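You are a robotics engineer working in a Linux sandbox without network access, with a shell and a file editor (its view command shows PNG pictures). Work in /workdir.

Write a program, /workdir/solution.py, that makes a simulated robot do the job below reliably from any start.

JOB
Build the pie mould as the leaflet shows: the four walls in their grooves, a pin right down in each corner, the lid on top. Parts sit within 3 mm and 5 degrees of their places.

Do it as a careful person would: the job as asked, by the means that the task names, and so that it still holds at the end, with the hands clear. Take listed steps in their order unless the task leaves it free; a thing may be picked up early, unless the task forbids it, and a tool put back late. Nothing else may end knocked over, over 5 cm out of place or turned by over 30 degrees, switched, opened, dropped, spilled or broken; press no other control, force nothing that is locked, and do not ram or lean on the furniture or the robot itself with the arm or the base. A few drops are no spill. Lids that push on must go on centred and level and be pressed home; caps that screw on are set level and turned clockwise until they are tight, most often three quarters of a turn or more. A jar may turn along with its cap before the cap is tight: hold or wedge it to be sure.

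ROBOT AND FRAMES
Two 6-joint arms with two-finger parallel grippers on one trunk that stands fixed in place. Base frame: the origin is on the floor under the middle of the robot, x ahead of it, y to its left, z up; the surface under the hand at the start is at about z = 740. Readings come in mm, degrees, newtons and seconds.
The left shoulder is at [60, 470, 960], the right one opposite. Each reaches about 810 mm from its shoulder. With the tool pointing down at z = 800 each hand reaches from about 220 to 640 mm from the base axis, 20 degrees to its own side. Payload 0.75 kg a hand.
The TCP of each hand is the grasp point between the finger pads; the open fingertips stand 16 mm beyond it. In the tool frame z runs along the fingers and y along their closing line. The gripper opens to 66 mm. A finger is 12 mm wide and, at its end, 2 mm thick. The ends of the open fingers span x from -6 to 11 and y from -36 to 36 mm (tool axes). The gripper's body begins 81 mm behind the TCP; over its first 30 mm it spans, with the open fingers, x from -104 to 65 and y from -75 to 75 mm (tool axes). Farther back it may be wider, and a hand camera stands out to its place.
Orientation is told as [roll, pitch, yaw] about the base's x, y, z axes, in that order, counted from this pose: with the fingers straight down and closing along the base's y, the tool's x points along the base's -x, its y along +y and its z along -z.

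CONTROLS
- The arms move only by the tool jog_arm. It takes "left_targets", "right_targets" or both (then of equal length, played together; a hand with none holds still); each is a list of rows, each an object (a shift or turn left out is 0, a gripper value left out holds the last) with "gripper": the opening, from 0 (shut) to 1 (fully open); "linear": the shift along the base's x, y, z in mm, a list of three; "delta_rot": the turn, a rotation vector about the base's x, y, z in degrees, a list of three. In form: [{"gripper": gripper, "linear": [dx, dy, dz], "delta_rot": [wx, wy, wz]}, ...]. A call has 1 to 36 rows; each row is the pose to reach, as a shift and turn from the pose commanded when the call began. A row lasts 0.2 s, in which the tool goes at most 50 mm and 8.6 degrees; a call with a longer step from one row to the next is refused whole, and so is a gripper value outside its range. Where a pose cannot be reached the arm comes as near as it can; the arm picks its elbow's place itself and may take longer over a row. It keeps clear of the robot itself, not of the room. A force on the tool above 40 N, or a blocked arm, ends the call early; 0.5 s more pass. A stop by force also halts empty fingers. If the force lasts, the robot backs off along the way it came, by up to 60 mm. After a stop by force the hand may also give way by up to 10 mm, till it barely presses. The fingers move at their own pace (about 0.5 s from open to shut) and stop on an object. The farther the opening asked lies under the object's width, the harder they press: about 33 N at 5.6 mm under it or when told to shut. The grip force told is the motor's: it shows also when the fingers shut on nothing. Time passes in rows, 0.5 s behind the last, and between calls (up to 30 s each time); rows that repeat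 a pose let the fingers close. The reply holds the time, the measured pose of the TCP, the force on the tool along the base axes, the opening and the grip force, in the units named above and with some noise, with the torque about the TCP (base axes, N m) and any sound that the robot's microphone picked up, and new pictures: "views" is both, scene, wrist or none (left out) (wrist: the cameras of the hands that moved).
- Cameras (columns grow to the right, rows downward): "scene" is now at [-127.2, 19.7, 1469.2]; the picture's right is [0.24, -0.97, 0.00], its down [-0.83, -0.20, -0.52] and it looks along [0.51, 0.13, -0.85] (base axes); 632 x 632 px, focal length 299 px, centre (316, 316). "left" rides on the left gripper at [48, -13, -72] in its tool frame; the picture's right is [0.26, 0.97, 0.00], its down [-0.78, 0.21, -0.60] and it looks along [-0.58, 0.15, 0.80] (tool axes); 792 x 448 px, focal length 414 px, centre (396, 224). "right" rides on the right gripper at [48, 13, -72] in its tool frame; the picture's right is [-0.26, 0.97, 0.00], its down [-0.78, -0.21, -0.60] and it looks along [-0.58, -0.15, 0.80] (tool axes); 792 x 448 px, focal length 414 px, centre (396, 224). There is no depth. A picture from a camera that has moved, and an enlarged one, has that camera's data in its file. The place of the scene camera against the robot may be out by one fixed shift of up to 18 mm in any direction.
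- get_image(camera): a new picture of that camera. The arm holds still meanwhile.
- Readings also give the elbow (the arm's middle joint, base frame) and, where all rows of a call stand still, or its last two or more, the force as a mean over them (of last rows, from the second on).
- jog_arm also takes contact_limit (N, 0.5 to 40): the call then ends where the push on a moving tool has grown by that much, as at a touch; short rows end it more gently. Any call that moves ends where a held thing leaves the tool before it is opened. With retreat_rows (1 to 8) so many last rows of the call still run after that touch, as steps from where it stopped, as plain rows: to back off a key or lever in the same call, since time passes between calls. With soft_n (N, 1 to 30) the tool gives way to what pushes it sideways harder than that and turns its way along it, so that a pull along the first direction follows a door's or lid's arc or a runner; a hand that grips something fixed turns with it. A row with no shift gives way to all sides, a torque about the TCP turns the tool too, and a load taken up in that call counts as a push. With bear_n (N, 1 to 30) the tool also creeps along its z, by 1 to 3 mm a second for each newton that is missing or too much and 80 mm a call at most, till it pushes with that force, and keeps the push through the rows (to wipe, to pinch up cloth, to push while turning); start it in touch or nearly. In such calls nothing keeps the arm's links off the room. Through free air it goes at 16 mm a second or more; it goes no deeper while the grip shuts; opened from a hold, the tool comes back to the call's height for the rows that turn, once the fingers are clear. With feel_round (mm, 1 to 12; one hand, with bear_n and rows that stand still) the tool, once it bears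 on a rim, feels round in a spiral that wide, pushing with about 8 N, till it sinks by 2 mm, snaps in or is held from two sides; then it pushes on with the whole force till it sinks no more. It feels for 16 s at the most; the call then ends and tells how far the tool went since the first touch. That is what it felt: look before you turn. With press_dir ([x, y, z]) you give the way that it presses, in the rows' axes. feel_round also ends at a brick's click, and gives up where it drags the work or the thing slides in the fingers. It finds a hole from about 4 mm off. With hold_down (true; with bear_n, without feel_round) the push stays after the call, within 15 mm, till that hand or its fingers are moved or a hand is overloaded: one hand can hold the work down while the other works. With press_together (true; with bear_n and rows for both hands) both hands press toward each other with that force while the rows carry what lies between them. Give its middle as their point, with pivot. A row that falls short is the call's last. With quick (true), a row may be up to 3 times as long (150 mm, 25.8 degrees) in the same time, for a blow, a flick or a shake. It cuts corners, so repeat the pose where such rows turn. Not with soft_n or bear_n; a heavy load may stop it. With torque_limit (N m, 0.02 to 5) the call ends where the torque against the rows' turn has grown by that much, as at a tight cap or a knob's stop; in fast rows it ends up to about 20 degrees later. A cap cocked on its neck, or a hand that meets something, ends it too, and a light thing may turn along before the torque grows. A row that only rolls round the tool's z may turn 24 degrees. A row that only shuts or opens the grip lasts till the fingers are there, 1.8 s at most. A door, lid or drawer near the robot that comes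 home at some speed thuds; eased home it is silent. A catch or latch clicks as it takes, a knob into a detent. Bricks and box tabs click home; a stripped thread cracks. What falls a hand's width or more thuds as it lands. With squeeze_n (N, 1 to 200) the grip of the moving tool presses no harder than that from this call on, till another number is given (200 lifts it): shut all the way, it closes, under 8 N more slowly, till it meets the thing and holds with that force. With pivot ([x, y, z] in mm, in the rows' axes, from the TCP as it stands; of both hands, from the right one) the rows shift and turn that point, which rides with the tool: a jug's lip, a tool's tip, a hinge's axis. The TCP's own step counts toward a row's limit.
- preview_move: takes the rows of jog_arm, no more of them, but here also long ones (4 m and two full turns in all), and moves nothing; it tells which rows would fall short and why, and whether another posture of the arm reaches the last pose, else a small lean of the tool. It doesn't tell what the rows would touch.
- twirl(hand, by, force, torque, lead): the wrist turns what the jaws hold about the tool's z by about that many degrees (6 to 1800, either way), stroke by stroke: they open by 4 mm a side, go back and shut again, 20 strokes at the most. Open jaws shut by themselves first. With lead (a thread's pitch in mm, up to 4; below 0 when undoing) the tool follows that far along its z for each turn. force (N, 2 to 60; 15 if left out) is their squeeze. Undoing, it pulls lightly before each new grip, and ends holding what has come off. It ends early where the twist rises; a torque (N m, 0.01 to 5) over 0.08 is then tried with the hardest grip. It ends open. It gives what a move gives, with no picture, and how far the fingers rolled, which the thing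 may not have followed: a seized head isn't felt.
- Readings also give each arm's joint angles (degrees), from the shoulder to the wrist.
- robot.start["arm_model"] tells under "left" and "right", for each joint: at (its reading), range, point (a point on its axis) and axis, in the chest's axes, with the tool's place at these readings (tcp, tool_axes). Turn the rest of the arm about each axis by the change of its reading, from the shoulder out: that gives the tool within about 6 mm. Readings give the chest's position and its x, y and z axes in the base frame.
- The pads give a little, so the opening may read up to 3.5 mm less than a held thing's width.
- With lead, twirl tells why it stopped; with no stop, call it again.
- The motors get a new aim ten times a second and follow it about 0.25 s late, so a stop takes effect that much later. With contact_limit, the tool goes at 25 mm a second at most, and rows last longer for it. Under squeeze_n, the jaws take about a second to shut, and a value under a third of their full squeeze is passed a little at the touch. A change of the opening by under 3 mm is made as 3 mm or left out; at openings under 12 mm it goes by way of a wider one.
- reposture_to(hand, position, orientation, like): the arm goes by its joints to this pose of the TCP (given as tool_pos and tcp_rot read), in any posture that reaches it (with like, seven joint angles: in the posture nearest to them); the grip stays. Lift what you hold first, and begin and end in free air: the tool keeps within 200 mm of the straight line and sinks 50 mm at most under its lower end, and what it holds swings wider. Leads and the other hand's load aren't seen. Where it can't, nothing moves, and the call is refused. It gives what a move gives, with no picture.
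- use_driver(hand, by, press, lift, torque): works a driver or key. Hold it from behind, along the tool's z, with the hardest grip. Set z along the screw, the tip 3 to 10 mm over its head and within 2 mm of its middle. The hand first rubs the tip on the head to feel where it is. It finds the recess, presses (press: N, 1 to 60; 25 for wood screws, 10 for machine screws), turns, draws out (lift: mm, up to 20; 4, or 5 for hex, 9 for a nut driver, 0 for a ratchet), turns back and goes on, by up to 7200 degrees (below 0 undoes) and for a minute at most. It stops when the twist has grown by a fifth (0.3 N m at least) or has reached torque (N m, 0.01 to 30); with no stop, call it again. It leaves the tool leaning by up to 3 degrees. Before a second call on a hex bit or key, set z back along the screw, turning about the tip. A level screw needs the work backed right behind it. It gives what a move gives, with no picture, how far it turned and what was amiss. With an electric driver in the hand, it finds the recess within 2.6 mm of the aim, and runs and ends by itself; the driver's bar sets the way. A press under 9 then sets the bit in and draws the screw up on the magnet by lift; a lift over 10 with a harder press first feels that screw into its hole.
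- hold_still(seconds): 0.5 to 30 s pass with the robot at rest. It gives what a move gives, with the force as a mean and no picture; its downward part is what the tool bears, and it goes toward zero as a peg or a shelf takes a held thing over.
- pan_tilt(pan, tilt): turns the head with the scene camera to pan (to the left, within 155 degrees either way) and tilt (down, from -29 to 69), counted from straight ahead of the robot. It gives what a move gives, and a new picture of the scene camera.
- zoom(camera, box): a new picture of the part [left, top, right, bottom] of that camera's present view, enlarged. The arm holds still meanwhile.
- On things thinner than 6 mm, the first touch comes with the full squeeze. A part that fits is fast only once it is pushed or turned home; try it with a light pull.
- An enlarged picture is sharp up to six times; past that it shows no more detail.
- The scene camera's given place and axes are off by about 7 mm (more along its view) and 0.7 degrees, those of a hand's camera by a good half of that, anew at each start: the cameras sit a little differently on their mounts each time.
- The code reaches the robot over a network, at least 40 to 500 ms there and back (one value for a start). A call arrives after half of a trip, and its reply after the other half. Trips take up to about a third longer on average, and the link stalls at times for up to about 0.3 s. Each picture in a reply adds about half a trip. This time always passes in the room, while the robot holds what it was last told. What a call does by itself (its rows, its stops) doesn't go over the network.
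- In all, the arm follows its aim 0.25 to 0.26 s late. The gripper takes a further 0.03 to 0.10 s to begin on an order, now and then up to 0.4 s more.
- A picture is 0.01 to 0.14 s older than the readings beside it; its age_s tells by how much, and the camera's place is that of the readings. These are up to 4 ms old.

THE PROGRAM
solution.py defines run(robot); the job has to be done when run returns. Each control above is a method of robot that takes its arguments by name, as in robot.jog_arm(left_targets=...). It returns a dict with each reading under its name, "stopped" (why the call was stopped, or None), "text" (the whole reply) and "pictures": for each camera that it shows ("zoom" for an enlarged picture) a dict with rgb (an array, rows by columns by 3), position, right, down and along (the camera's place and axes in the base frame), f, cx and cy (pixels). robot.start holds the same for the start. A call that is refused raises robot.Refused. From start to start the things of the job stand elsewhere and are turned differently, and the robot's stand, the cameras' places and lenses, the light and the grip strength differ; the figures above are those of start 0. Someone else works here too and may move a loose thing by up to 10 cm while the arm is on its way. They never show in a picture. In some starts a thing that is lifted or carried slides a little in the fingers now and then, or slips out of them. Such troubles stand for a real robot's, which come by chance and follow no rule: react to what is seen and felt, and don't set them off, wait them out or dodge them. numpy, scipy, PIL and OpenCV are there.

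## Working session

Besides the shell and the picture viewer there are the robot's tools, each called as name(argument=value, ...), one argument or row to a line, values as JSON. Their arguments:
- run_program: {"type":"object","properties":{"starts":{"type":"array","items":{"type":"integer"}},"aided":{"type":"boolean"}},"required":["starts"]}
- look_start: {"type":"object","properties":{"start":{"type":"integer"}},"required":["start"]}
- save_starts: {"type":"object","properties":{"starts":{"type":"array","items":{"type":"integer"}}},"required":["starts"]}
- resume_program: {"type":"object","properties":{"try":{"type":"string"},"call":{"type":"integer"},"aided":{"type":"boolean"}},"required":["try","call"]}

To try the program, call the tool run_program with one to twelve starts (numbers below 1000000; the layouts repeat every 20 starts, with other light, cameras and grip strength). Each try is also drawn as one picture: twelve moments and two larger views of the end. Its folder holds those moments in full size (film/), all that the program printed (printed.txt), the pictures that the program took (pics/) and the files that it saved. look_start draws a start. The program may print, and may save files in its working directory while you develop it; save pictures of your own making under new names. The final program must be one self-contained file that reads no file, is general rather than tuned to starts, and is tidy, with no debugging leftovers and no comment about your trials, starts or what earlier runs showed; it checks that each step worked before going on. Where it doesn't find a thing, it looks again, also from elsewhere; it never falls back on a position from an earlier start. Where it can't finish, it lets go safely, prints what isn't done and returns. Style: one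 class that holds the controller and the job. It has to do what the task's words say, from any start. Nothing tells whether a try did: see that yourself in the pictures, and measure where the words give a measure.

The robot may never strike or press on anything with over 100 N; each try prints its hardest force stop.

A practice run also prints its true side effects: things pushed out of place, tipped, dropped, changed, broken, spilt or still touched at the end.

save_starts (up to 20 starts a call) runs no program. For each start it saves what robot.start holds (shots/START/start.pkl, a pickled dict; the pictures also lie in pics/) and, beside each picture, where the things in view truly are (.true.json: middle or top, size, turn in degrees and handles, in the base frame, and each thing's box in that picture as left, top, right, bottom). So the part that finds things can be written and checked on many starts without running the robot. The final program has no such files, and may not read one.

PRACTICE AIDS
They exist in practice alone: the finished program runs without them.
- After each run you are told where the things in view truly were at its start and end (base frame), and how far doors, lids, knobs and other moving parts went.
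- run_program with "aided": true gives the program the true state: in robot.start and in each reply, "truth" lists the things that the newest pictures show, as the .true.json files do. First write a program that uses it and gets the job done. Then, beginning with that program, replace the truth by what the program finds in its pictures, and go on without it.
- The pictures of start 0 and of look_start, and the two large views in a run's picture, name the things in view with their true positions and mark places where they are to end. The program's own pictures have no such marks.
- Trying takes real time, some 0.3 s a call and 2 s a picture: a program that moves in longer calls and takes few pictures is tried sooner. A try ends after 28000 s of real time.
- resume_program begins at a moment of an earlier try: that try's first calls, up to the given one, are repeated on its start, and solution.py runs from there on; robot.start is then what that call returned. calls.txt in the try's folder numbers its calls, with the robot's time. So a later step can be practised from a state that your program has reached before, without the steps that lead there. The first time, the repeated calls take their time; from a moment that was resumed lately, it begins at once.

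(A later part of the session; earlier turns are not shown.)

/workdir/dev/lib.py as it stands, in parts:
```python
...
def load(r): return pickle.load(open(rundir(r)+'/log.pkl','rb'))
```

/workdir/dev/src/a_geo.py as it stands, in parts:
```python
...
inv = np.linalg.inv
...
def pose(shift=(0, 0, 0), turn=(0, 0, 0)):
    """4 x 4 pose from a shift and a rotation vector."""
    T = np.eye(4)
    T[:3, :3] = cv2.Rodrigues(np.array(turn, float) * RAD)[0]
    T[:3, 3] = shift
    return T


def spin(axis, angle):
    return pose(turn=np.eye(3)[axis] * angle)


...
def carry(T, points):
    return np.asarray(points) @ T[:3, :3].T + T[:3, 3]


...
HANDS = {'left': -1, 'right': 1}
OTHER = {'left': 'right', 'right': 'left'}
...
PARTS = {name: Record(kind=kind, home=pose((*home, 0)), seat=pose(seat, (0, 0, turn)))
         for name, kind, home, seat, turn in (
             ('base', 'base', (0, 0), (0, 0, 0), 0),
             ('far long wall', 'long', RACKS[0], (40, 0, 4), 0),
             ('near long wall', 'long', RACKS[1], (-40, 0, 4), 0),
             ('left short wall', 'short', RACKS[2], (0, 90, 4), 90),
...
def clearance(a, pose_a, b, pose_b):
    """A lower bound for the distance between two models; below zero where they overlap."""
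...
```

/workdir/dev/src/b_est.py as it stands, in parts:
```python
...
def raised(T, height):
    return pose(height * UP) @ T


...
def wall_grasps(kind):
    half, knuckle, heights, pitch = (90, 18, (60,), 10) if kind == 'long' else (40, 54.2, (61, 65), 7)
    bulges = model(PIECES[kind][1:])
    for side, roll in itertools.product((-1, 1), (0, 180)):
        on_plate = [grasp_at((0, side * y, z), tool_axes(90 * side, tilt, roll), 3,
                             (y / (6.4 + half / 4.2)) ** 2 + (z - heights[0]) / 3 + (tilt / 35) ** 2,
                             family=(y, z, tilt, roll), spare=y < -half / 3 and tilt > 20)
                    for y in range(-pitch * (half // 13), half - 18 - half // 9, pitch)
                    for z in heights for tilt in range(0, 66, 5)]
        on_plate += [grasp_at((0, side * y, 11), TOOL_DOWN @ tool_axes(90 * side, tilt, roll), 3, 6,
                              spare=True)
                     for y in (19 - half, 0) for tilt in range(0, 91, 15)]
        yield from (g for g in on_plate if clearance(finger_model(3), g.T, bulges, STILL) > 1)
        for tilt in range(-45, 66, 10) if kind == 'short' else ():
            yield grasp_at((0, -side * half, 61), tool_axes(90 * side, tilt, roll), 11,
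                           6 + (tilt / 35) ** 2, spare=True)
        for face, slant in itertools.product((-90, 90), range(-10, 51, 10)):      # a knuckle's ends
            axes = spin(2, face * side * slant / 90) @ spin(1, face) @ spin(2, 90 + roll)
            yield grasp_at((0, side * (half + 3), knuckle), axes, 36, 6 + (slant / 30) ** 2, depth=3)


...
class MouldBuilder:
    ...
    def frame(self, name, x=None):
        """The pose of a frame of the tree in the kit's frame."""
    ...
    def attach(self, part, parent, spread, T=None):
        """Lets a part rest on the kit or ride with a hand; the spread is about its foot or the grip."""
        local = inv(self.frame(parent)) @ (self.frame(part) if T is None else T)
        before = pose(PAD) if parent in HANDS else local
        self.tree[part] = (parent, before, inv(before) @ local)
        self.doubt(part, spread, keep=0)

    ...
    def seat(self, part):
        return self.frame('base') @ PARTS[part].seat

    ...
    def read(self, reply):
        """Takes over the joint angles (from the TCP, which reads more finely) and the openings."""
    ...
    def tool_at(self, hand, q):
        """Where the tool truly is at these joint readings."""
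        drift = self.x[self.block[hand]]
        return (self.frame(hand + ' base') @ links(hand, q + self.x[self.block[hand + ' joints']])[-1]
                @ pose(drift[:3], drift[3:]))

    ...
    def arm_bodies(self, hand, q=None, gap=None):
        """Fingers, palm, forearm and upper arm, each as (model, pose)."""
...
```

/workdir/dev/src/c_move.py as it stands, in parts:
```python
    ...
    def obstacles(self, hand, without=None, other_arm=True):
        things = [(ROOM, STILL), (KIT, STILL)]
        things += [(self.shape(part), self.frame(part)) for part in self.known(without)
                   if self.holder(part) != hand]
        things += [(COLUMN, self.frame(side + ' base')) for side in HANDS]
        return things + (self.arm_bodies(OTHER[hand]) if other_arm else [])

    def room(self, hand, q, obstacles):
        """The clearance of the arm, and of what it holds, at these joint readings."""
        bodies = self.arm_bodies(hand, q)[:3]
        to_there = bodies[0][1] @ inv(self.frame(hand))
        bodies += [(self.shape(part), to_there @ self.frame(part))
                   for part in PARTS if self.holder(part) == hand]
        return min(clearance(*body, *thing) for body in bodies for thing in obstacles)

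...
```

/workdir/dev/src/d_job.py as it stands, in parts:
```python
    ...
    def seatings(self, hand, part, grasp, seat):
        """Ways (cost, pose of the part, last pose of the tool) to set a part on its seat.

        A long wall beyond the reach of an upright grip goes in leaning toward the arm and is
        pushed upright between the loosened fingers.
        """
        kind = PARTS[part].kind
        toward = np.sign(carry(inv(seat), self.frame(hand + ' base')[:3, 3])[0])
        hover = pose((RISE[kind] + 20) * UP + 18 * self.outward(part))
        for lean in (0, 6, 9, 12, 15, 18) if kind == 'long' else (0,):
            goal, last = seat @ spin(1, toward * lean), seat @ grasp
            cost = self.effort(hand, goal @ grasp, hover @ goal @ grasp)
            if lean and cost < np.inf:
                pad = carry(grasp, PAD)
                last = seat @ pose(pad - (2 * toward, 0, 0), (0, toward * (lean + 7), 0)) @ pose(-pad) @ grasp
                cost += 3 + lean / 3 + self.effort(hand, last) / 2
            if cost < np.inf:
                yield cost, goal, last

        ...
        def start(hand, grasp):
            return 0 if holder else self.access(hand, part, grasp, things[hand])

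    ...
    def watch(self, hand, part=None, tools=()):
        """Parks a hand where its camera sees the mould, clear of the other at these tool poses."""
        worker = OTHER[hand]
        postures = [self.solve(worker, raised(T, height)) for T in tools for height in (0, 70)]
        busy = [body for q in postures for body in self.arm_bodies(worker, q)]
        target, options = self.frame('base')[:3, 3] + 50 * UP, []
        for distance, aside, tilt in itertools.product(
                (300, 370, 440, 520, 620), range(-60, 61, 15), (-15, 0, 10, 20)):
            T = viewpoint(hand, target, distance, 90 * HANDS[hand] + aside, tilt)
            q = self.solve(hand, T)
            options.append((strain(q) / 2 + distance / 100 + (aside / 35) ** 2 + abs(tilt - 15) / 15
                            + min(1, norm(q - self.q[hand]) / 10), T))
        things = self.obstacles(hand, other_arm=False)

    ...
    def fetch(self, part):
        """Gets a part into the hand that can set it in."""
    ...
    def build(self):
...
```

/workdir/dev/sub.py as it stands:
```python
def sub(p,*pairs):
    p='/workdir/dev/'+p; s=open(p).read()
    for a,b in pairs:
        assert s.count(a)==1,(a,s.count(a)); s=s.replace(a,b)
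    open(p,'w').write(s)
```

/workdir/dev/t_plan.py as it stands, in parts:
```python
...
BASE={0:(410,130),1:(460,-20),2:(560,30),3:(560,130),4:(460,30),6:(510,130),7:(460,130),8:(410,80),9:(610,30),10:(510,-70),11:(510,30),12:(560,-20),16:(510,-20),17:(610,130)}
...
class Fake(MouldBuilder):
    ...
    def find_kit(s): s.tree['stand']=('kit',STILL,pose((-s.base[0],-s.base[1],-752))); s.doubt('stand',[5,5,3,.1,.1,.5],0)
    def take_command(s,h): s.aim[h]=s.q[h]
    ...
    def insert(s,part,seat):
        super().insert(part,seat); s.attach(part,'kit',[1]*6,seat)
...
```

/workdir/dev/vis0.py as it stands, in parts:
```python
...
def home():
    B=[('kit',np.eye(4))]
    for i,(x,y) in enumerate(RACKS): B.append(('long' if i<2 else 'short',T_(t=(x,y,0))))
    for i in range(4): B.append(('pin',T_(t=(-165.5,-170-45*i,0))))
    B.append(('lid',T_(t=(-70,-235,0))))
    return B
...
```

```bash
cd /workdir; cat dev/src/y_dbg.py; cat dev/src/z_run.py; cat dev/mk.py; cat dev/t_plan.py; cat dev/rep.py; cat dev/tv.py; cat dev/lib.py
```

```text
# ================================================================ development harness
import pickle, time, traceback, base64, zlib
np.set_printoptions(suppress=True, linewidth=220, precision=1)
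LOG = open('trace.txt', 'w')
cv2.setNumThreads(1)


class Tap:
    def __init__(s, robot):
        s.r, s.start, s.Refused, s.log, s.n, s.clock, s.truth = robot, robot.start, robot.Refused, [], FIRST_CALL, 0, []
        s.owner = None

    def __getattr__(s, name):
        def call(**kw):
            reply = getattr(s.r, name)(**kw)
            s.n += 1
            s.clock = reply.get('clock', s.clock)
            if reply.get('truth'):
                s.truth = reply['truth']
            slim = {k: v for k, v in reply.items() if k not in ('pictures',)}
            slim['pictures'] = {c: {k: v for k, v in p.items() if k != 'rgb'} for c, p in reply.get('pictures', {}).items()}
            s.log.append(dict(n=s.n, name=name, kw=kw, reply=slim))
            if reply.get('stopped'):
                print(f'[{s.n}] STOPPED', reply['stopped'])
            return reply
        return call


TRUE_NAMES = {'long': 'long mould wall', 'short': 'short mould wall', 'pin': 'corner pin', 'lid': 'wooden mould lid'}
CENTRE_Z = {'long': 36, 'short': 36, 'pin': 40, 'lid': 21}
_make_view = make_view


def make_view(camera, picture):
    view = _make_view(camera, picture)
    view.rgb = picture['rgb']
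    return view


class Debug(MouldBuilder):
    depth = 0

    def say(s, *a):
        print(f'[{s.robot.n} {s.robot.clock:.0f}s]' + ' ' * s.depth, *a, flush=True, file=LOG)

    def state(s):
        return pickle.loads(pickle.dumps({k: v for k, v in vars(s).items() if k not in ('robot', 'lenses', 'snaps', 'depth', 'results', 'moves', 'fits') and not callable(v)}))

    def versus(s, part):
        things = s.robot.truth['things'] if isinstance(s.robot.truth, dict) else s.robot.truth
        base = [t for t in things if t['name'] == 'mould base']
        if base:
            s.origin = np.r_[base[0]['centre'][:2], 752]
        kind = PARTS[part][0]
        T = s.frame(part)
        mine = carry(T, (0, 0, CENTRE_Z[kind]))
        tilt = np.degrees(np.arccos(np.clip(T[2, 2], -1, 1)))
        sd = np.sqrt(np.diag(s.spread_of(part, mine)))
        text = f'at {T[:3, 3]} turn {turn_of(T @ inv(PARTS[part][2])) if kind != "pin" else np.degrees(T[:2, 2])} sd {sd}'
        same = [t for t in things if t['name'] == TRUE_NAMES[kind]]
        if same and hasattr(s, 'origin'):
            t = min(same, key=lambda t: norm(t['centre'] - s.origin - mine))
            text += f' | err {mine - (t["centre"] - s.origin)} tilt {tilt:.1f}/{t["tilt"]} yaw {t["yaw"]}'
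        return text

    def spread_of(s, name, point):
        J = s.motion(name, s.x)
        J = J[:3] + np.cross(J[3:].T, point).T
        return J @ s.P @ J.T

    def refine(s, *a, **k):
        r = super().refine(*a, **k)
        s.results.append(r)
        return r

    def take(s, *a, **k):
        view = super().take(*a, **k)
        view.n = s.robot.n
        return view

    def fit(s, views, names, *a, **k):
        s.results, before, t0 = [], s.state(), time.process_time()
        good = super().fit(views, names, *a, **k)
        best = max(s.results, key=lambda r: r.merit)
        s.fits.append(dict(state=before, views=[(v.camera, getattr(v, 'n', s.robot.n)) for v in views], names=names, a=a, k=k, good=good))
        dx = getattr(best, 'x', before['x']) - before['x']
        surprise = dx @ np.linalg.solve(before['P'] + 1e-8 * np.eye(len(dx)), dx)
        s.say(f'fit#{len(s.fits) - 1}', [v.camera + str(getattr(v, 'n', '')) for v in views], names[0], len(names), 'OK' if good else 'BAD',
              f'q {best.quality:.2f} n {best.count} m {best.merit:.0f} chi {surprise:.0f} others {sorted({round(max(r.merit, -999)) for r in s.results})[::-1][1:3]} {time.process_time() - t0:.1f}s',
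              s.versus(names[0]) if names[0] in PARTS else '')
        if OVERLAYS:
            for v in views:
                im = v.rgb.copy()
                for x, colour in ((before['x'], (255, 0, 255)), (getattr(best, 'x', s.x), (0, 255, 255) if good else (255, 255, 0))):
                    for u in s.samples(v, names, x, step=7 if colour[1] == 0 else 4).spots - .5:
                        cv2.circle(im, (int(u[0] * 16), int(u[1] * 16)), 8, colour, -1, cv2.LINE_AA, 4)
                cv2.putText(im, f'fit{len(s.fits) - 1} {v.camera}{getattr(v, "n", "")} {names[0]}', (3, 14), 0, .5, (0, 255, 0))
                cv2.imwrite(f'ov_{len(s.fits) - 1:03d}_{v.camera}.jpg', im[..., ::-1], [cv2.IMWRITE_JPEG_QUALITY, 88])
        return good

    def drive(s, hand, path, *a, **k):
        q0, lead = s.q[hand].copy(), s.lead[hand].copy()
        result = super().drive(hand, path, *a, **k)
        miss = (s.frame(hand) - s.tool_at(hand, path[-1]))[:3, 3]
        s.moves.append(dict(n=s.robot.n, hand=hand, q0=q0, path=np.array(path), q=s.q[hand].copy(), lead=lead, a=a, k=k, aim=s.aim[hand].copy(),
                            held=[p for p in PARTS if s.holder(p) == hand]))
        if VERBOSE:
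            s.say(f'drive {hand} rows {len(path)} {a} at {carry(s.frame(hand), PAD)} miss {miss} dq', np.array2string(s.q[hand] - path[-1], precision=2))
        return result


def traced(name):
    def method(s, *a, **k):
        s.say(name, *[x for x in a if isinstance(x, (str, int, float))])
        if name in SNAP:
            s.snaps[s.robot.n] = (name, [x for x in a if isinstance(x, str)], s.state())
        s.depth += 1
        try:
            result = getattr(super(Debug, s), name)(*a, **k)
        except Exception as error:
            s.say(name, 'raised', repr(error))
            raise
        finally:
            s.depth -= 1
        if name == 'grip':
            s.say(' gap', s.gap[a[0]])
        return result
    return method


for _name in TRACE:
    if hasattr(MouldBuilder, _name):
        setattr(Debug, _name, traced(_name))


def run(robot):
    tap = Tap(robot)
    if RESUME:
        state, lenses = pickle.loads(zlib.decompress(base64.b85decode(RESUME)))
        b = Debug.__new__(Debug)
        vars(b).update(state, robot=tap, lenses=lenses)
    else:
        b = Debug(tap)
    b.snaps, b.moves, b.fits, b.results = {}, [], [], []
    try:
        exec(SCRIPT, {**globals(), 'b': b})
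    except Exception:
        print(traceback.format_exc()[-700:])
        for camera in ('scene', 'left', 'right'):
            b.take(camera)
        b.take('scene', (-40, 0, 0), 1.2)
    finally:
        lenses = {c: Record(camera=c, f=l.f, centre=l.centre, size=l.size) for c, l in b.lenses.items()}
        with open('log.pkl', 'wb') as f:
            pickle.dump(dict(log=tap.log, snaps=b.snaps, moves=b.moves, fits=b.fits, lenses=lenses, end=b.state()), f)
        LOG.close()
        print('cpu', time.process_time())


def run(robot):
    MouldBuilder(robot).build()
"""mk.py final | mk.py [key=value ...]  -> writes /workdir/solution.py"""
import sys,pickle,zlib,base64,glob
S='/workdir/dev/src/'
core=''.join(open(S+f).read() for f in ('a_geo.py','b_est.py','c_move.py','d_job.py'))
if sys.argv[1:]==['final']:
    open('/workdir/solution.py','w').write(core+open(S+'z_run.py').read()); sys.exit()
o=dict(a.split('=',1) for a in sys.argv[1:])
res=''; first=0
if 'resume' in o:
    run,n=o['resume'].split(':'); L=pickle.load(open(glob.glob(f'/workdir/runs/{run}*/log.pkl')[0],'rb')); first=int(n)
    name,args,state=L['snaps'][first]; print('resuming at',name,args)
    res=base64.b85encode(zlib.compress(pickle.dumps((state,L['lenses'])))).decode()
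head=f'''

OVERLAYS={o.get('ov','1')}
VERBOSE={o.get('v','1')}
FIRST_CALL={first}
SCRIPT={o.get('script','b.build()').replace(';;',chr(10))!r}
SNAP=('assemble','insert','pick','search','calibrate','finish')
TRACE=('find_kit','calibrate','plan','watch','pick','insert','fetch','grip','locate','assemble','search','scan','recover','mouth','finish','let_go')
RESUME={res!r}
'''
open('/workdir/solution.py','w').write(core+head+open(S+'y_dbg.py').read())
import pickle,time,sys,json,traceback
exec(compile(''.join(open('/workdir/dev/src/'+f).read() for f in ('a_geo.py','b_est.py','c_move.py','d_job.py')),'/tmp/all.py','exec'))
open('/tmp/all.py','w').write(''.join(open('/workdir/dev/src/'+f).read() for f in ('a_geo.py','b_est.py','c_move.py','d_job.py')))
np.set_printoptions(suppress=True,linewidth=200,precision=1)
BASE={0:(410,130),1:(460,-20),2:(560,30),3:(560,130),4:(460,30),6:(510,130),7:(460,130),8:(410,80),9:(610,30),10:(510,-70),11:(510,30),12:(560,-20),16:(510,-20),17:(610,130)}
def desc(G):
    z=G[:3,2]; return f"s{carry(G,PAD)[1]:.0f},z{carry(G,PAD)[2]:.0f} t{np.degrees(np.arccos(np.clip(-z[2],-1,1))):.0f}{'^' if G[2,0]>0.01 else 'v'}{'+' if z[1]>0 else '-'}"
class Fake(MouldBuilder):
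    rows=0
    def find_kit(s): s.tree['stand']=('kit',STILL,pose((-s.base[0],-s.base[1],-752))); s.doubt('stand',[5,5,3,.1,.1,.5],0)
    def take_command(s,h): s.aim[h]=s.q[h]
    def take(s,*a): pass
    def fit(s,*a,**k): return True
    def look(s,*p): return []
    def review(s,*p): pass
    def calibrate(s,h):
        if s.cal: super().calibrate(h)
    def send(s,h,aims,gap=None):
        if gap is not None: s.gap[h]=gap if gap else s.w
    def drive(s,h,path,free=True): s.q[h]=np.array(path[-1]); s.rows+=len(path)
    def plan(s,part):
        t=time.time(); L=super().plan(part)
        s.out.append(part+': '+' > '.join(f"{l.hand[0].upper()} {desc(l.grasp.T)} w{l.grasp.width}"+(f" e{min(s.solve(l.hand,T)[2] for T in l.tools):.0f}"+(f" lean{np.degrees(np.arcsin(abs(l.tools[1][2,1]))):.0f}" if abs(l.tools[1][2,1])>.02 else '') if hasattr(l,'tools') else '') for l in L)+(f' ({time.time()-t:.0f}s)' if time.time()-t>5 else '')); return L
    def pick(s,h,p,g): s.w=g.width; super().pick(h,p,g)
    def insert(s,part,seat):
        super().insert(part,seat); s.attach(part,'kit',[1]*6,seat)
if __name__=='__main__':
  for st in map(int,sys.argv[1:]) if len(sys.argv)>1 else BASE:
    d=pickle.load(open(f'/workdir/shots/{st}/start.pkl','rb')); b=Fake(Record(start=d,Refused=KeyboardInterrupt)); b.base=BASE[st]; b.out=[]; b.cal=False; t=time.time()
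    try: b.build()
    except Exception as e: b.out.append('FAIL '+repr(e)+' '+' '.join(f'{f.name}:{f.lineno}' for f in traceback.extract_tb(e.__traceback__)[1:] if 'all' in f.filename))
    print(st,BASE[st],f'rows {b.rows} time {time.time()-t:.0f}','\n   '+' | '.join(b.out),flush=True)
"""offline access to the fits of a run"""
from lib import *
import json
from PIL import Image
from vis0 import sheet
class Run:
    def __init__(s,r):
        s.dir=rundir(r); s.L=load(r); s.pics={}
        files=sorted(f for f in glob.glob(s.dir+'/pics/*.png') if '/000_' not in f); k=0
        for e in s.L['log']:
            for c,p in e['reply']['pictures'].items():
                s.pics[e['n']]=(files[k] if k<len(files) else None,p); k+=1
    def view(s,camera,n):
        f,p=s.pics[n]; rgb=np.array(Image.open(f).convert('RGB')); v=make_view(camera,dict(p,rgb=rgb)); v.rgb=rgb; v.n=n; return v
    def builder(s,state,cls=None):
        cls=cls or MouldBuilder; b=cls.__new__(cls); vars(b).update(pickle.loads(pickle.dumps(state)),lenses=s.L['lenses']); return b
    def fit(s,i,cls=None):
        f=s.L['fits'][i]; return s.builder(f['state'],cls),[s.view(*v) for v in f['views']],f
def wire(b,v,bodies,im=None,colour=(0,255,255)):
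    im=v.rgb.copy() if im is None else im
    for shape,T in bodies:
        M=inv(b.frame(v.camera+' camera'))@T
        pts,_=spread_along(v,carry(M,outline(shape,inv(M)[:3,3])),3,0)
        for u in pixels(v,pts)-.5: cv2.circle(im,(int(u[0]*16),int(u[1]*16)),6,colour,-1,cv2.LINE_AA,4)
    return im
"""tv.py RUN_startS pattern before after : compact trace around matches"""
import sys,re,glob
r,pat,b,a=sys.argv[1],sys.argv[2],int(sys.argv[3]),int(sys.argv[4])
L=[l.rstrip() for l in open(glob.glob(f'/workdir/runs/{r}')[0]+'/trace.txt') if not re.search(r'kit \d+ OK| grip |locate |watch |fetch raised| plan ',l)]
def c(l):
    l=re.sub(r'others.*s at','at',l); l=re.sub(r"\['.*'\]",lambda m:''.join(x[0] for x in re.findall(r"'(\w+)'",m.group(0))),l); l=re.sub(r' sd \[.*?\]','',l)
    if len(sys.argv)<6: l=re.sub(r' dq .*','',l)
    return re.sub(r' +',' ',l).replace('[ ','[').replace('drive ','').replace('(True,)','T').replace('(False,)','F')[:170]
last=-1
for i,l in enumerate(L):
    if re.search(pat,l):
        print('--')
        for j in range(max(i-b,last+1),min(len(L),i+a+1)): print(c(L[j])); last=j
import pickle,glob,os,sys,time
_src=''.join(open('/workdir/dev/src/'+f).read() for f in ('a_geo.py','b_est.py','c_move.py','d_job.py'))
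open('/tmp/all.py','w').write(_src)
exec(compile(_src,'/tmp/all.py','exec'))
np.set_printoptions(suppress=True,linewidth=220,precision=2)
def rundir(r): return sorted(glob.glob(f'/workdir/runs/{r}*'))[0]
def load(r): return pickle.load(open(rundir(r)+'/log.pkl','rb'))
```

```bash
cd /workdir/dev; cat sub.py; python3 - <<'EOF'
from sub import sub
sub('src/b_est.py',
 ("""    half, knuckle, heights, pitch = (90, 18, (60,), 10) if kind == 'long' else (40, 54.2, (61, 65), 7)
""","""    half, knuckle, heights, places = ((90, 18, (60,), range(-60, 61, 10)) if kind == 'long' else
                                      (40, 54.2, (61, 65), range(-21, 22, 7)))
"""),
 ("""                    for y in range(-pitch * (half // 13), half - 18 - half // 9, pitch)
                    for z in heights for tilt in range(0, 66, 5)]""",
  """                    for y in places for z in heights for tilt in range(0, 66, 5)]"""),
 ("axes = spin(2, face * side * slant / 90) @","axes = spin(2, -face * side * slant / 90) @"))
sub('src/y_dbg.py',
 ("'lid': 'wooden mould lid'}","'lid': 'wooden mould lid', 'base': 'mould base'}"),
 ("'pin': 40, 'lid': 21}","'pin': 40, 'lid': 21, 'base': 7}"),
 ("kind = PARTS[part][0]","kind = PARTS[part].kind"),
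 ("inv(PARTS[part][2])","inv(PARTS[part].seat)"))
sub('mk.py',
 ("SNAP=('assemble','insert','pick','search','calibrate','finish')","SNAP=('work_on','insert','pick','search','calibrate','recover','clear_hands')"),
 ("TRACE=('find_kit','calibrate','plan','watch','pick','insert','fetch','grip','locate','assemble','search','scan','recover','mouth','finish','let_go')",
  "TRACE=('find_kit','calibrate','plan','watch','pick','insert','fetch','grip','locate','work_on','search','scan','recover','mouth','reach','straighten','set_down','clear_hands','withdraw','review','back_off')"))
EOF
export OMP_NUM_THREADS=1
(python3 t_plan.py 0 1 2 3 4 6 7 > /tmp/p1.txt 2>&1 & python3 t_plan.py 8 9 10 11 12 16 17 > /tmp/p2.txt 2>&1; wait); cat /tmp/p1.txt /tmp/p2.txt
```

```text
def sub(p,*pairs):
    p='/workdir/dev/'+p; s=open(p).read()
    for a,b in pairs:
        assert s.count(a)==1,(a,s.count(a)); s=s.replace(a,b)
    open(p,'w').write(s)
Setback: the left arm has no clear way.
0 (410, 130) rows 640 time 10 
   far long wall: L s0,z60 t0v- w3 e73 | near long wall: L s0,z60 t5^+ w3 e96 | left short wall: L s0,z61 t0v+ w3 e99 | right short wall: L s0,z61 t0v+ w3 e56 | far left pin: L s0,z74 t0v+ w13 e60 | FAIL AttributeError("'NoneType' object has no attribute 'gx'") build:1566 assemble:1550 work_on:1519 search:1480 scan:866 unexplained:835
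The mould is built.
1 (460, -20) rows 1553 time 22 
   far long wall: L s10,z60 t30^- w3 e47 | near long wall: L s0,z60 t10^- w3 e45 | left short wall: L s0,z61 t0v- w3 e53 | right short wall: L s14,z65 t35^- w3 e100 > R s-14,z65 t40v+ w3 | right short wall: R s-14,z65 t40v+ w3 e98 | far left pin: L s0,z74 t40^- w13 e45 | near right pin: R s0,z74 t0v- w13 e74 | near left pin: R s0,z74 t25v- w13 e51 | far right pin: R s0,z74 t5v+ w13 e56 | lid: R s0,z33 t10^+ w27 e48
The mould is built.
2 (560, 30) rows 1539 time 20 
   far long wall: L s50,z60 t50v- w3 e39 | near long wall: L s10,z60 t20^- w3 e43 | left short wall: L s0,z61 t10^- w3 e44 | right short wall: L s14,z65 t35^- w3 e88 > R s-14,z65 t40v+ w3 | right short wall: R s-14,z65 t40v+ w3 e64 | far left pin: L s0,z74 t35^- w13 e45 | near right pin: R s0,z74 t20v+ w13 e59 | near left pin: L s0,z74 t50^- w13 e43 | far right pin: R s0,z74 t35^+ w13 e52 | lid: R s0,z33 t45^+ w27 e43
The mould is built.
3 (560, 130) rows 1452 time 14 
   far long wall: L s10,z60 t30^- w3 e42 | near long wall: L s0,z60 t0v- w3 e49 | left short wall: L s0,z61 t0v- w3 e53 | right short wall: L s0,z61 t35^- w3 e50 | far left pin: L s0,z74 t15^- w13 e55 | near right pin: R s0,z74 t35v+ w13 e50 | near left pin: L s0,z74 t25^- w13 e50 | far right pin: L s0,z74 t35v- w13 e47 | lid: L s0,z33 t40^- w27 e44
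The mould is built.
4 (460, 30) rows 1433 time 18 
   far long wall: L s10,z60 t15^- w3 e46 | near long wall: L s0,z60 t0v- w3 e51 | left short wall: L s0,z61 t0v+ w3 e68 | right short wall: L s7,z65 t50v- w3 e45 | far left pin: L s0,z74 t25^- w13 e49 | near right pin: R s0,z74 t0v+ w13 e60 | near left pin: L s0,z74 t35v- w13 e44 | far right pin: R s0,z74 t15v- w13 e58 | lid: R s0,z33 t20^+ w27 e46
The mould is built.
6 (510, 130) rows 1532 time 15 
   far long wall: L s0,z60 t10^- w3 e46 | near long wall: L s0,z60 t0v- w3 e68 | left short wall: L s0,z61 t5^- w3 e80 | right short wall: L s0,z61 t25^- w3 e56 | far left pin: L s0,z74 t5v- w13 e48 | near right pin: R s0,z74 t30v+ w13 e58 | near left pin: L s0,z74 t15^- w13 e47 | far right pin: L s0,z74 t25^- w13 e44 | lid: L s0,z33 t30^- w27 e40
The mould is built.
7 (460, 130) rows 1369 time 17 
   far long wall: L s0,z60 t0v- w3 e57 | near long wall: L s0,z60 t0v+ w3 e81 | left short wall: L s0,z61 t0v- w3 e89 | right short wall: L s0,z61 t10^- w3 e54 | far left pin: L s0,z74 t0v+ w13 e54 | near right pin: R s0,z74 t20v+ w13 e55 | near left pin: L s0,z74 t10^- w13 e51 | far right pin: L s0,z74 t20v- w13 e44 | lid: L s0,z33 t25v- w27 e44
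The mould is built.
8 (410, 80) rows 1635 time 21 
   far long wall: L s0,z60 t0v- w3 e60 | near long wall: L s0,z60 t0v- w3 e78 | left short wall: L s0,z61 t0v- w3 e90 | right short wall: L s0,z61 t15^- w3 e54 | far left pin: L s0,z74 t5^- w13 e48 | near right pin: R s0,z74 t0v+ w13 e56 | near left pin: L s0,z74 t20^- w13 e51 | far right pin: R s0,z74 t15v+ w13 e57 | lid: R s0,z33 t25^+ w27 e44
The mould is built.
9 (610, 30) rows 1599 time 17 
   far long wall: L s40,z60 t40v- w3 e41 lean18 | near long wall: L s20,z60 t40v- w3 e41 | left short wall: L s0,z61 t25^- w3 e46 | right short wall: L s14,z65 t35^- w3 e72 > R s-14,z65 t40v+ w3 | right short wall: R s-14,z65 t40v+ w3 e47 | far left pin: L s0,z74 t45^- w13 e48 | near right pin: R s0,z74 t30v+ w13 e58 | near left pin: L s0,z74 t55v- w13 e37 | far right pin: R s0,z74 t45^- w13 e50 | lid: R s0,z33 t45v+ w27 e28
The mould is built.
10 (510, -70) rows 1395 time 18 
   far long wall: R s-30,z60 t40^+ w3 e44 | near long wall: R s-10,z60 t35^+ w3 e47 | left short wall: L s0,z61 t20^- w3 e39 | right short wall: R s-14,z61 t35v+ w3 e27 | far left pin: R s0,z74 t35^+ w13 e47 | near right pin: R s0,z74 t0v- w13 e72 | near left pin: R s0,z74 t25v- w13 e57 | far right pin: R s0,z74 t10^- w13 e61 | lid: R s0,z33 t10^+ w27 e46
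The mould is built.
11 (510, 30) rows 1537 time 22 
   far long wall: L s10,z60 t30^- w3 e40 | near long wall: L s0,z60 t10^- w3 e47 | left short wall: L s0,z61 t0v- w3 e50 | right short wall: L s14,z65 t35^- w3 e100 > R s-14,z65 t40v+ w3 | right short wall: R s-14,z65 t40v+ w3 e76 | far left pin: L s0,z74 t30^- w13 e48 | near right pin: R s0,z74 t10v+ w13 e59 | near left pin: L s0,z74 t40v- w13 e42 | far right pin: R s0,z74 t25^- w13 e58 | lid: R s0,z33 t30^+ w27 e43
The mould is built.
12 (560, -20) rows 1543 time 22 
   far long wall: L s30,z60 t40^- w3 e37 lean12 | near long wall: L s20,z60 t30^- w3 e40 | left short wall: L s0,z61 t20^- w3 e41 | right short wall: L s14,z65 t35^- w3 e83 > R s-14,z65 t40v+ w3 | right short wall: R s-14,z65 t40v+ w3 e78 | far left pin: L s0,z74 t50v- w13 e41 | near right pin: R s0,z74 t10v+ w13 e57 | near left pin: R s0,z74 t40v- w13 e45 | far right pin: R s0,z74 t25^+ w13 e50 | lid: R s0,z33 t30v- w27 e43
The mould is built.
16 (510, -20) rows 1612 time 22 
   far long wall: L s30,z60 t40^- w3 e40 | near long wall: L s10,z60 t20^- w3 e46 | left short wall: L s0,z61 t10^- w3 e47 | right short wall: L s14,z65 t35^- w3 e97 > R s-14,z65 t40v+ w3 | right short wall: R s-14,z65 t40v+ w3 e89 | far left pin: L s0,z74 t45^- w13 e44 | near right pin: R s0,z74 t0v+ w13 e60 | near left pin: R s0,z74 t35v- w13 e54 | far right pin: R s0,z74 t15^- w13 e56 | lid: R s0,z33 t20^- w27 e45
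The mould is built.
17 (610, 130) rows 1621 time 20 
   far long wall: L s10,z60 t35^- w3 e36 lean9 | near long wall: L s10,z60 t15^- w3 e44 | left short wall: L s0,z61 t10^- w3 e50 | right short wall: L s0,z61 t50v- w3 e44 | far left pin: L s0,z74 t25^- w13 e56 | near right pin: R s0,z74 t45v+ w13 e47 | near left pin: L s0,z74 t30^- w13 e44 | far right pin: L s0,z74 t50^- w13 e44 | lid: R s0,z33 t35v+ w27 e39 > L s0,z33 t25^- w27 | lid: L s0,z33 t25^- w27 e47
```

```bash
cd /workdir/dev; cat > t_dbg.py <<'EOF'
import sys; sys.argv=['x']
exec(open('t_plan.py').read().split("if __name__")[0])
st=0
class F2(Fake):
    def route(s,hand,goal):
        try: return super().route(hand,goal)
        except RuntimeError:
            print('route fail',hand,s.q[hand],goal,s.frame(hand)[:3,3],s.tool_at(hand,goal)[:3,3],'other',s.q[OTHER[hand]],s.frame(OTHER[hand])[:3,3])
            ob=s.obstacles(hand)
            print([round(s.room(hand,q,ob)) for q in np.linspace(s.q[hand],goal,20)])
            print([round(s.room(hand,q,s.arm_bodies(OTHER[hand]))) for q in np.linspace(s.q[hand],goal,20)])
            traceback.print_stack(limit=6)
            raise SystemExit
d=pickle.load(open(f'/workdir/shots/{st}/start.pkl','rb')); b=F2(Record(start=d,Refused=KeyboardInterrupt)); b.base=BASE[st]; b.out=[]; b.cal=False
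b.build()
EOF
OMP_NUM_THREADS=1 python3 t_dbg.py 2>&1 | tail -30
```

```text
  File "/tmp/all.py", line 1320, in fetch
    self.pick(first.hand, part, first.grasp)
  File "<string>", line 24, in pick
  File "/tmp/all.py", line 1299, in pick
    self.reach(hand, part, grasp)
  File "/tmp/all.py", line 1283, in reach
    self.travel(hand, tool(stand_off))
  File "/tmp/all.py", line 1059, in travel
    self.drive(hand, self.route(hand, goal))
  File "/workdir/dev/t_dbg.py", line 12, in route
    traceback.print_stack(limit=6)
route fail left [  51.    45.8   56.6   -0.    77.5 -129. ] [70.1 44.  56.3 -0.  79.7 -4.9] [ -4. -87. 110.] [-164.5 -173.9  129. ] other [ 39.4  30.3  62.3  18.5  79.4 -67.7] [  20.3 -214.9  235.9]
[16, 12, 12, 12, 11, 10, 9, 8, 7, 6, 11, 16, 18, 20, 23, 24, 28, 29, 32, 33]
[16, 12, 12, 12, 11, 10, 9, 8, 7, 6, 11, 16, 18, 20, 23, 24, 28, 29, 36, 42]
```

```bash
cd /workdir/dev; python3 - <<'EOF'
from sub import sub
sub('src/d_job.py',
 ("""        busy = [body for q in postures for body in self.arm_bodies(worker, q)]
""","""        halfway = [(self.q[worker] + q) / 2 for q in postures[1:2]]
        busy = [body for q in halfway + postures for body in self.arm_bodies(worker, q)]
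"""))
EOF
export OMP_NUM_THREADS=1
(python3 t_plan.py 0 1 2 3 4 6 7 > /tmp/p1.txt 2>&1 & python3 t_plan.py 8 9 10 11 12 16 17 > /tmp/p2.txt 2>&1; wait); cat /tmp/p1.txt /tmp/p2.txt | grep -v '^   '
```

```text
The mould is built.
0 (410, 130) rows 1448 time 19 
The mould is built.
1 (460, -20) rows 1553 time 21 
The mould is built.
2 (560, 30) rows 1517 time 20 
The mould is built.
3 (560, 130) rows 1463 time 14 
The mould is built.
4 (460, 30) rows 1417 time 16 
The mould is built.
6 (510, 130) rows 1514 time 14 
The mould is built.
7 (460, 130) rows 1362 time 16 
The mould is built.
8 (410, 80) rows 1602 time 19 
The mould is built.
9 (610, 30) rows 1599 time 17 
The mould is built.
10 (510, -70) rows 1401 time 17 
The mould is built.
11 (510, 30) rows 1510 time 19 
The mould is built.
12 (560, -20) rows 1543 time 21 
The mould is built.
16 (510, -20) rows 1589 time 22 
The mould is built.
17 (610, 130) rows 1621 time 19 
```

```bash
cd /workdir/dev; cat > t_lie.py <<'EOF'
import sys; args=sys.argv[1:]; sys.argv=['x']
exec(open('t_plan.py').read().split("if __name__")[0])
want=args[0]; rng=np.random.default_rng(int(args[1])); N=int(args[2])
names=[p for p in PARTS if PARTS[p].kind==want]
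for n in range(N):
    st=rng.choice(list(BASE)); part=rng.choice(names)
    d=pickle.load(open(f'/workdir/shots/{st}/start.pkl','rb')); b=Fake(Record(start=d,Refused=KeyboardInterrupt)); b.base=BASE[st]; b.out=[]; b.cal=False; t=time.time()
    b.find_kit()
    for h in HANDS: b.take_command(h)
    for p in PARTS:
        if p==part: break
        b.attach(p,'kit',[1]*6,b.seat(p))
    for h in HANDS: b.watch(h)
    shape=b.shape(part); things=b.obstacles('left',part,other_arm=False)[1:]
    while True:
        c=PARTS[part].home[:2,3]+(PARTS[part].seat[:2,3]-PARTS[part].home[:2,3])*rng.random()+rng.normal(0,45,2)
        turn=spin(2,rng.uniform(0,360))@spin(1,{'pin':84.6,'lid':0}.get(want,90))
        T=pose((*c-carry(turn,shape.centre)[:2],-carry(turn,shape.corners)[:,2].min()))@turn
        if all(clearance(shape,raised(T,1),*th)>0.3 for th in things): break
    b.attach(part,'kit',[1]*6,T); b.tries[part]=2
    try:
        b.fetch(part); b.insert(part,b.seat(part)); b.out.append('OK')
    except Exception as e: b.out.append('FAIL '+repr(e)+' '+' '.join(f'{f.name}:{f.lineno}' for f in traceback.extract_tb(e.__traceback__)[1:] if 'all' in f.filename))
    print(st,c,f'up {np.degrees(np.arctan2(T[1,2],T[0,2])):.0f} {time.time()-t:.0f}s',' | '.join(o.replace(part+': ','') for o in b.out),flush=True)
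EOF
export OMP_NUM_THREADS=1
(timeout 560 python3 t_lie.py short 1 16 > /tmp/p1.txt 2>&1 & timeout 560 python3 t_lie.py long 1 16 > /tmp/p2.txt 2>&1; wait); cat /tmp/p1.txt; echo; cat /tmp/p2.txt
```

```text
7 [-95.4  41.5] up -129 4s L s-44,z54 t90v+ w36 e116 lean90 > R s7,z61 t30^- w3 | R s7,z61 t30^- w3 e41 | OK
11 [-92.   87.9] up 155 4s L s-44,z54 t90v+ w36 e92 lean90 > R s7,z61 t15^- w3 | R s7,z61 t15^- w3 e53 | OK
16 [-41.5 161.1] up 106 4s L s-44,z54 t90v+ w36 e54 lean90 > R s7,z61 t15^- w3 | R s7,z61 t15^- w3 e59 | OK
16 [ 11.4 209.3] up 172 4s L s-44,z54 t90v+ w36 e82 lean90 > R s7,z61 t15^- w3 | R s7,z61 t15^- w3 e59 | OK
12 [ 14.9 257. ] up -75 6s L s-42,z54 t90v- w36 e51 lean90 > R s14,z61 t25^- w3 | R s14,z61 t25^- w3 e59 > L s-21,z11 t90v+ w3 | L s-21,z11 t90v+ w3 e97 > R s14,z61 t25v- w3 | R s14,z61 t25v- w3 e93 > L s-21,z11 t90v+ w3 | FAIL RuntimeError('the left short wall only goes from hand to hand') fetch:1332
8 [-105.6   15.3] up 8 5s L s44,z54 t90v- w36 e120 lean90 > R s0,z61 t5^+ w3 | R s0,z61 t5^+ w3 e52 | OK
1 [122.5 136. ] up 168 8s L s-44,z54 t90v+ w36 e40 lean90 > R s14,z61 t25v- w3 | R s14,z61 t25v- w3 e59 > L s-21,z11 t90v+ w3 | L s-21,z11 t90v+ w3 e97 > R s14,z61 t25v- w3 | R s14,z61 t25v- w3 e93 > L s-21,z11 t90v+ w3 | FAIL RuntimeError('the left short wall only goes from hand to hand') fetch:1332
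17 [-36.  293.4] up -162 8s L s-44,z54 t90v+ w36 e89 lean90 > R s14,z61 t25v- w3 | R s14,z61 t25v- w3 e59 > L s-21,z11 t90v+ w3 | L s-21,z11 t90v+ w3 e97 > R s14,z61 t25^- w3 | R s14,z61 t25^- w3 e62 > L s-21,z11 t90v+ w3 | FAIL RuntimeError('the left short wall only goes from hand to hand') fetch:1332
7 [-136.7  120.7] up 172 5s L s44,z54 t90v- w36 e112 lean90 > R s-7,z61 t30^+ w3 | R s-7,z61 t30^+ w3 e41 | OK
7 [-103.8  112. ] up 13 5s L s44,z54 t90v- w36 e110 lean90 > R s-7,z61 t30^+ w3 | R s-7,z61 t30^+ w3 e41 | OK
8 [-97.   91.2] up 144 6s L s44,z54 t90v- w36 e108 lean90 > R s-7,z61 t15^+ w3 | R s-7,z61 t15^+ w3 e63 | OK
1 [-48.3 283.7] up -72 8s L s44,z54 t90v- w36 e88 lean90 > R s-14,z61 t25^+ w3 | R s-14,z61 t25^+ w3 e91 > L s0,z11 t90^- w3 | L s0,z11 t90^- w3 e120 > R s-14,z61 t25^+ w3 | R s-14,z61 t25^+ w3 e91 > L s0,z11 t90^- w3 | FAIL RuntimeError('the left short wall only goes from hand to hand') fetch:1332
0 [-88.7  87.6] up 152 5s L s-44,z54 t90v+ w36 e118 lean90 > R s0,z61 t20^- w3 | R s0,z61 t20^- w3 e44 | OK
17 [-35.5 171.5] up 130 4s L s-44,z54 t90v+ w36 e47 lean90 > R s14,z61 t25v- w3 | R s14,z61 t25v- w3 e59 > L s-21,z11 t90v+ w3 | L s-21,z11 t90v+ w3 e97 > R s14,z61 t25v- w3 | R s14,z61 t25v- w3 e93 > L s-21,z11 t90v+ w3 | FAIL RuntimeError('the right short wall only goes from hand to hand') fetch:1332
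6 [93.8 29. ] up 75 1s FAIL RuntimeError('no hand can bring the right short wall to its place') fetch:1318 plan:1179
1 [-133.6  139.3] up 92 5s L s44,z54 t90v- w36 e112 lean90 > R s-7,z61 t10^+ w3 | R s-7,z61 t10^+ w3 e46 | OK

7 [-173.1  118.3] up -129 10s L s92,z18 t90v+ w36 e105 lean90 > R s-20,z60 t35^+ w3 (7s) | R s-20,z60 t35^+ w3 e44 | OK
11 [-111.6   14.9] up 3 10s R s-92,z18 t90v- w36 e57 lean90 > L s0,z60 t10^- w3 (7s) | L s0,z60 t10^- w3 e47 | FAIL RuntimeError('the right arm has no clear way') insert:1360 watch:1267 travel:1059 route:1043
12 [-213.6  129.8] up 137 9s L s94,z18 t90v- w36 e75 lean90 > R s0,z60 t30^+ w3 (8s) | R s0,z60 t30^+ w3 e48 | OK
0 [-104.8   51.9] up -180 11s R s94,z18 t90v- w36 e44 lean90 > L s0,z60 t0v- w3 (8s) | L s0,z60 t0v- w3 e56 | OK
8 [ 65.  183.7] up -143 11s L s92,z18 t90v+ w36 e74 lean90 > R s-10,z60 t30^+ w3 (7s) | R s-10,z60 t30^+ w3 e43 | OK
3 [-98.5  96.1] up 8 10s L s-92,z18 t90v- w36 e81 lean90 > R s40,z60 t25^- w3 | R s40,z60 t25^- w3 e57 > L s-20,z60 t45^+ w3 | L s-20,z60 t45^+ w3 e53 | OK
1 [124.7  57.3] up 168 9s R s94,z18 t90v- w36 e41 lean90 > L s20,z60 t25^- w3 (6s) | FAIL RuntimeError('the right arm has no clear way') fetch:1329 travel:1059 route:1043
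17 [ 36.2 202.6] up -27 3s FAIL RuntimeError('no hand can bring the far long wall to its place') fetch:1318 plan:1179
10 [-7.1 41.6] up 82 7s L s94,z18 t90v- w36 e52 lean90 > R s-10,z60 t20^+ w3 | R s-10,z60 t20^+ w3 e42 | OK
16 [-162.6   37.5] up 139 10s L s92,z18 t90v+ w36 e51 lean90 > R s0,z60 t10^+ w3 (7s) | R s-0,z60 t10^+ w3 e43 | FAIL RuntimeError('the left arm has no clear way') insert:1360 watch:1267 travel:1059 route:1043
8 [-111.7  289.3] up -173 8s L s-94,z18 t90v+ w36 e108 lean90 > R s10,z60 t30^- w3 (7s) | FAIL RuntimeError('the left arm has no clear way') fetch:1329 travel:1059 route:1043
9 [-152.4   60.5] up 173 7s R s94,z18 t90v- w36 e38 lean90 > L s-10,z60 t40v+ w3 (6s) | L s-10,z60 t40v+ w3 e37 | OK
8 [-113.9  234.1] up 2 8s L s-94,z18 t90v+ w36 e102 lean90 > R s10,z60 t30^- w3 (6s) | R s10,z60 t30^- w3 e43 | OK
16 [-109.1   71.5] up -172 8s L s-93,z18 t90v- w36 e87 lean90 > R s0,z60 t15^- w3 (8s) | R s-0,z60 t15^- w3 e51 | OK
6 [-167.5   76.5] up -65 7s L s-92,z18 t90v- w36 e112 lean90 > R s30,z60 t45^- w3 (6s) | R s30,z60 t45^- w3 e41 | OK
8 [-143.   113.2] up 23 10s R s-94,z18 t90v+ w36 e40 lean90 > L s0,z60 t0v- w3 (8s) | L s0,z60 t0v- w3 e58 | OK
```

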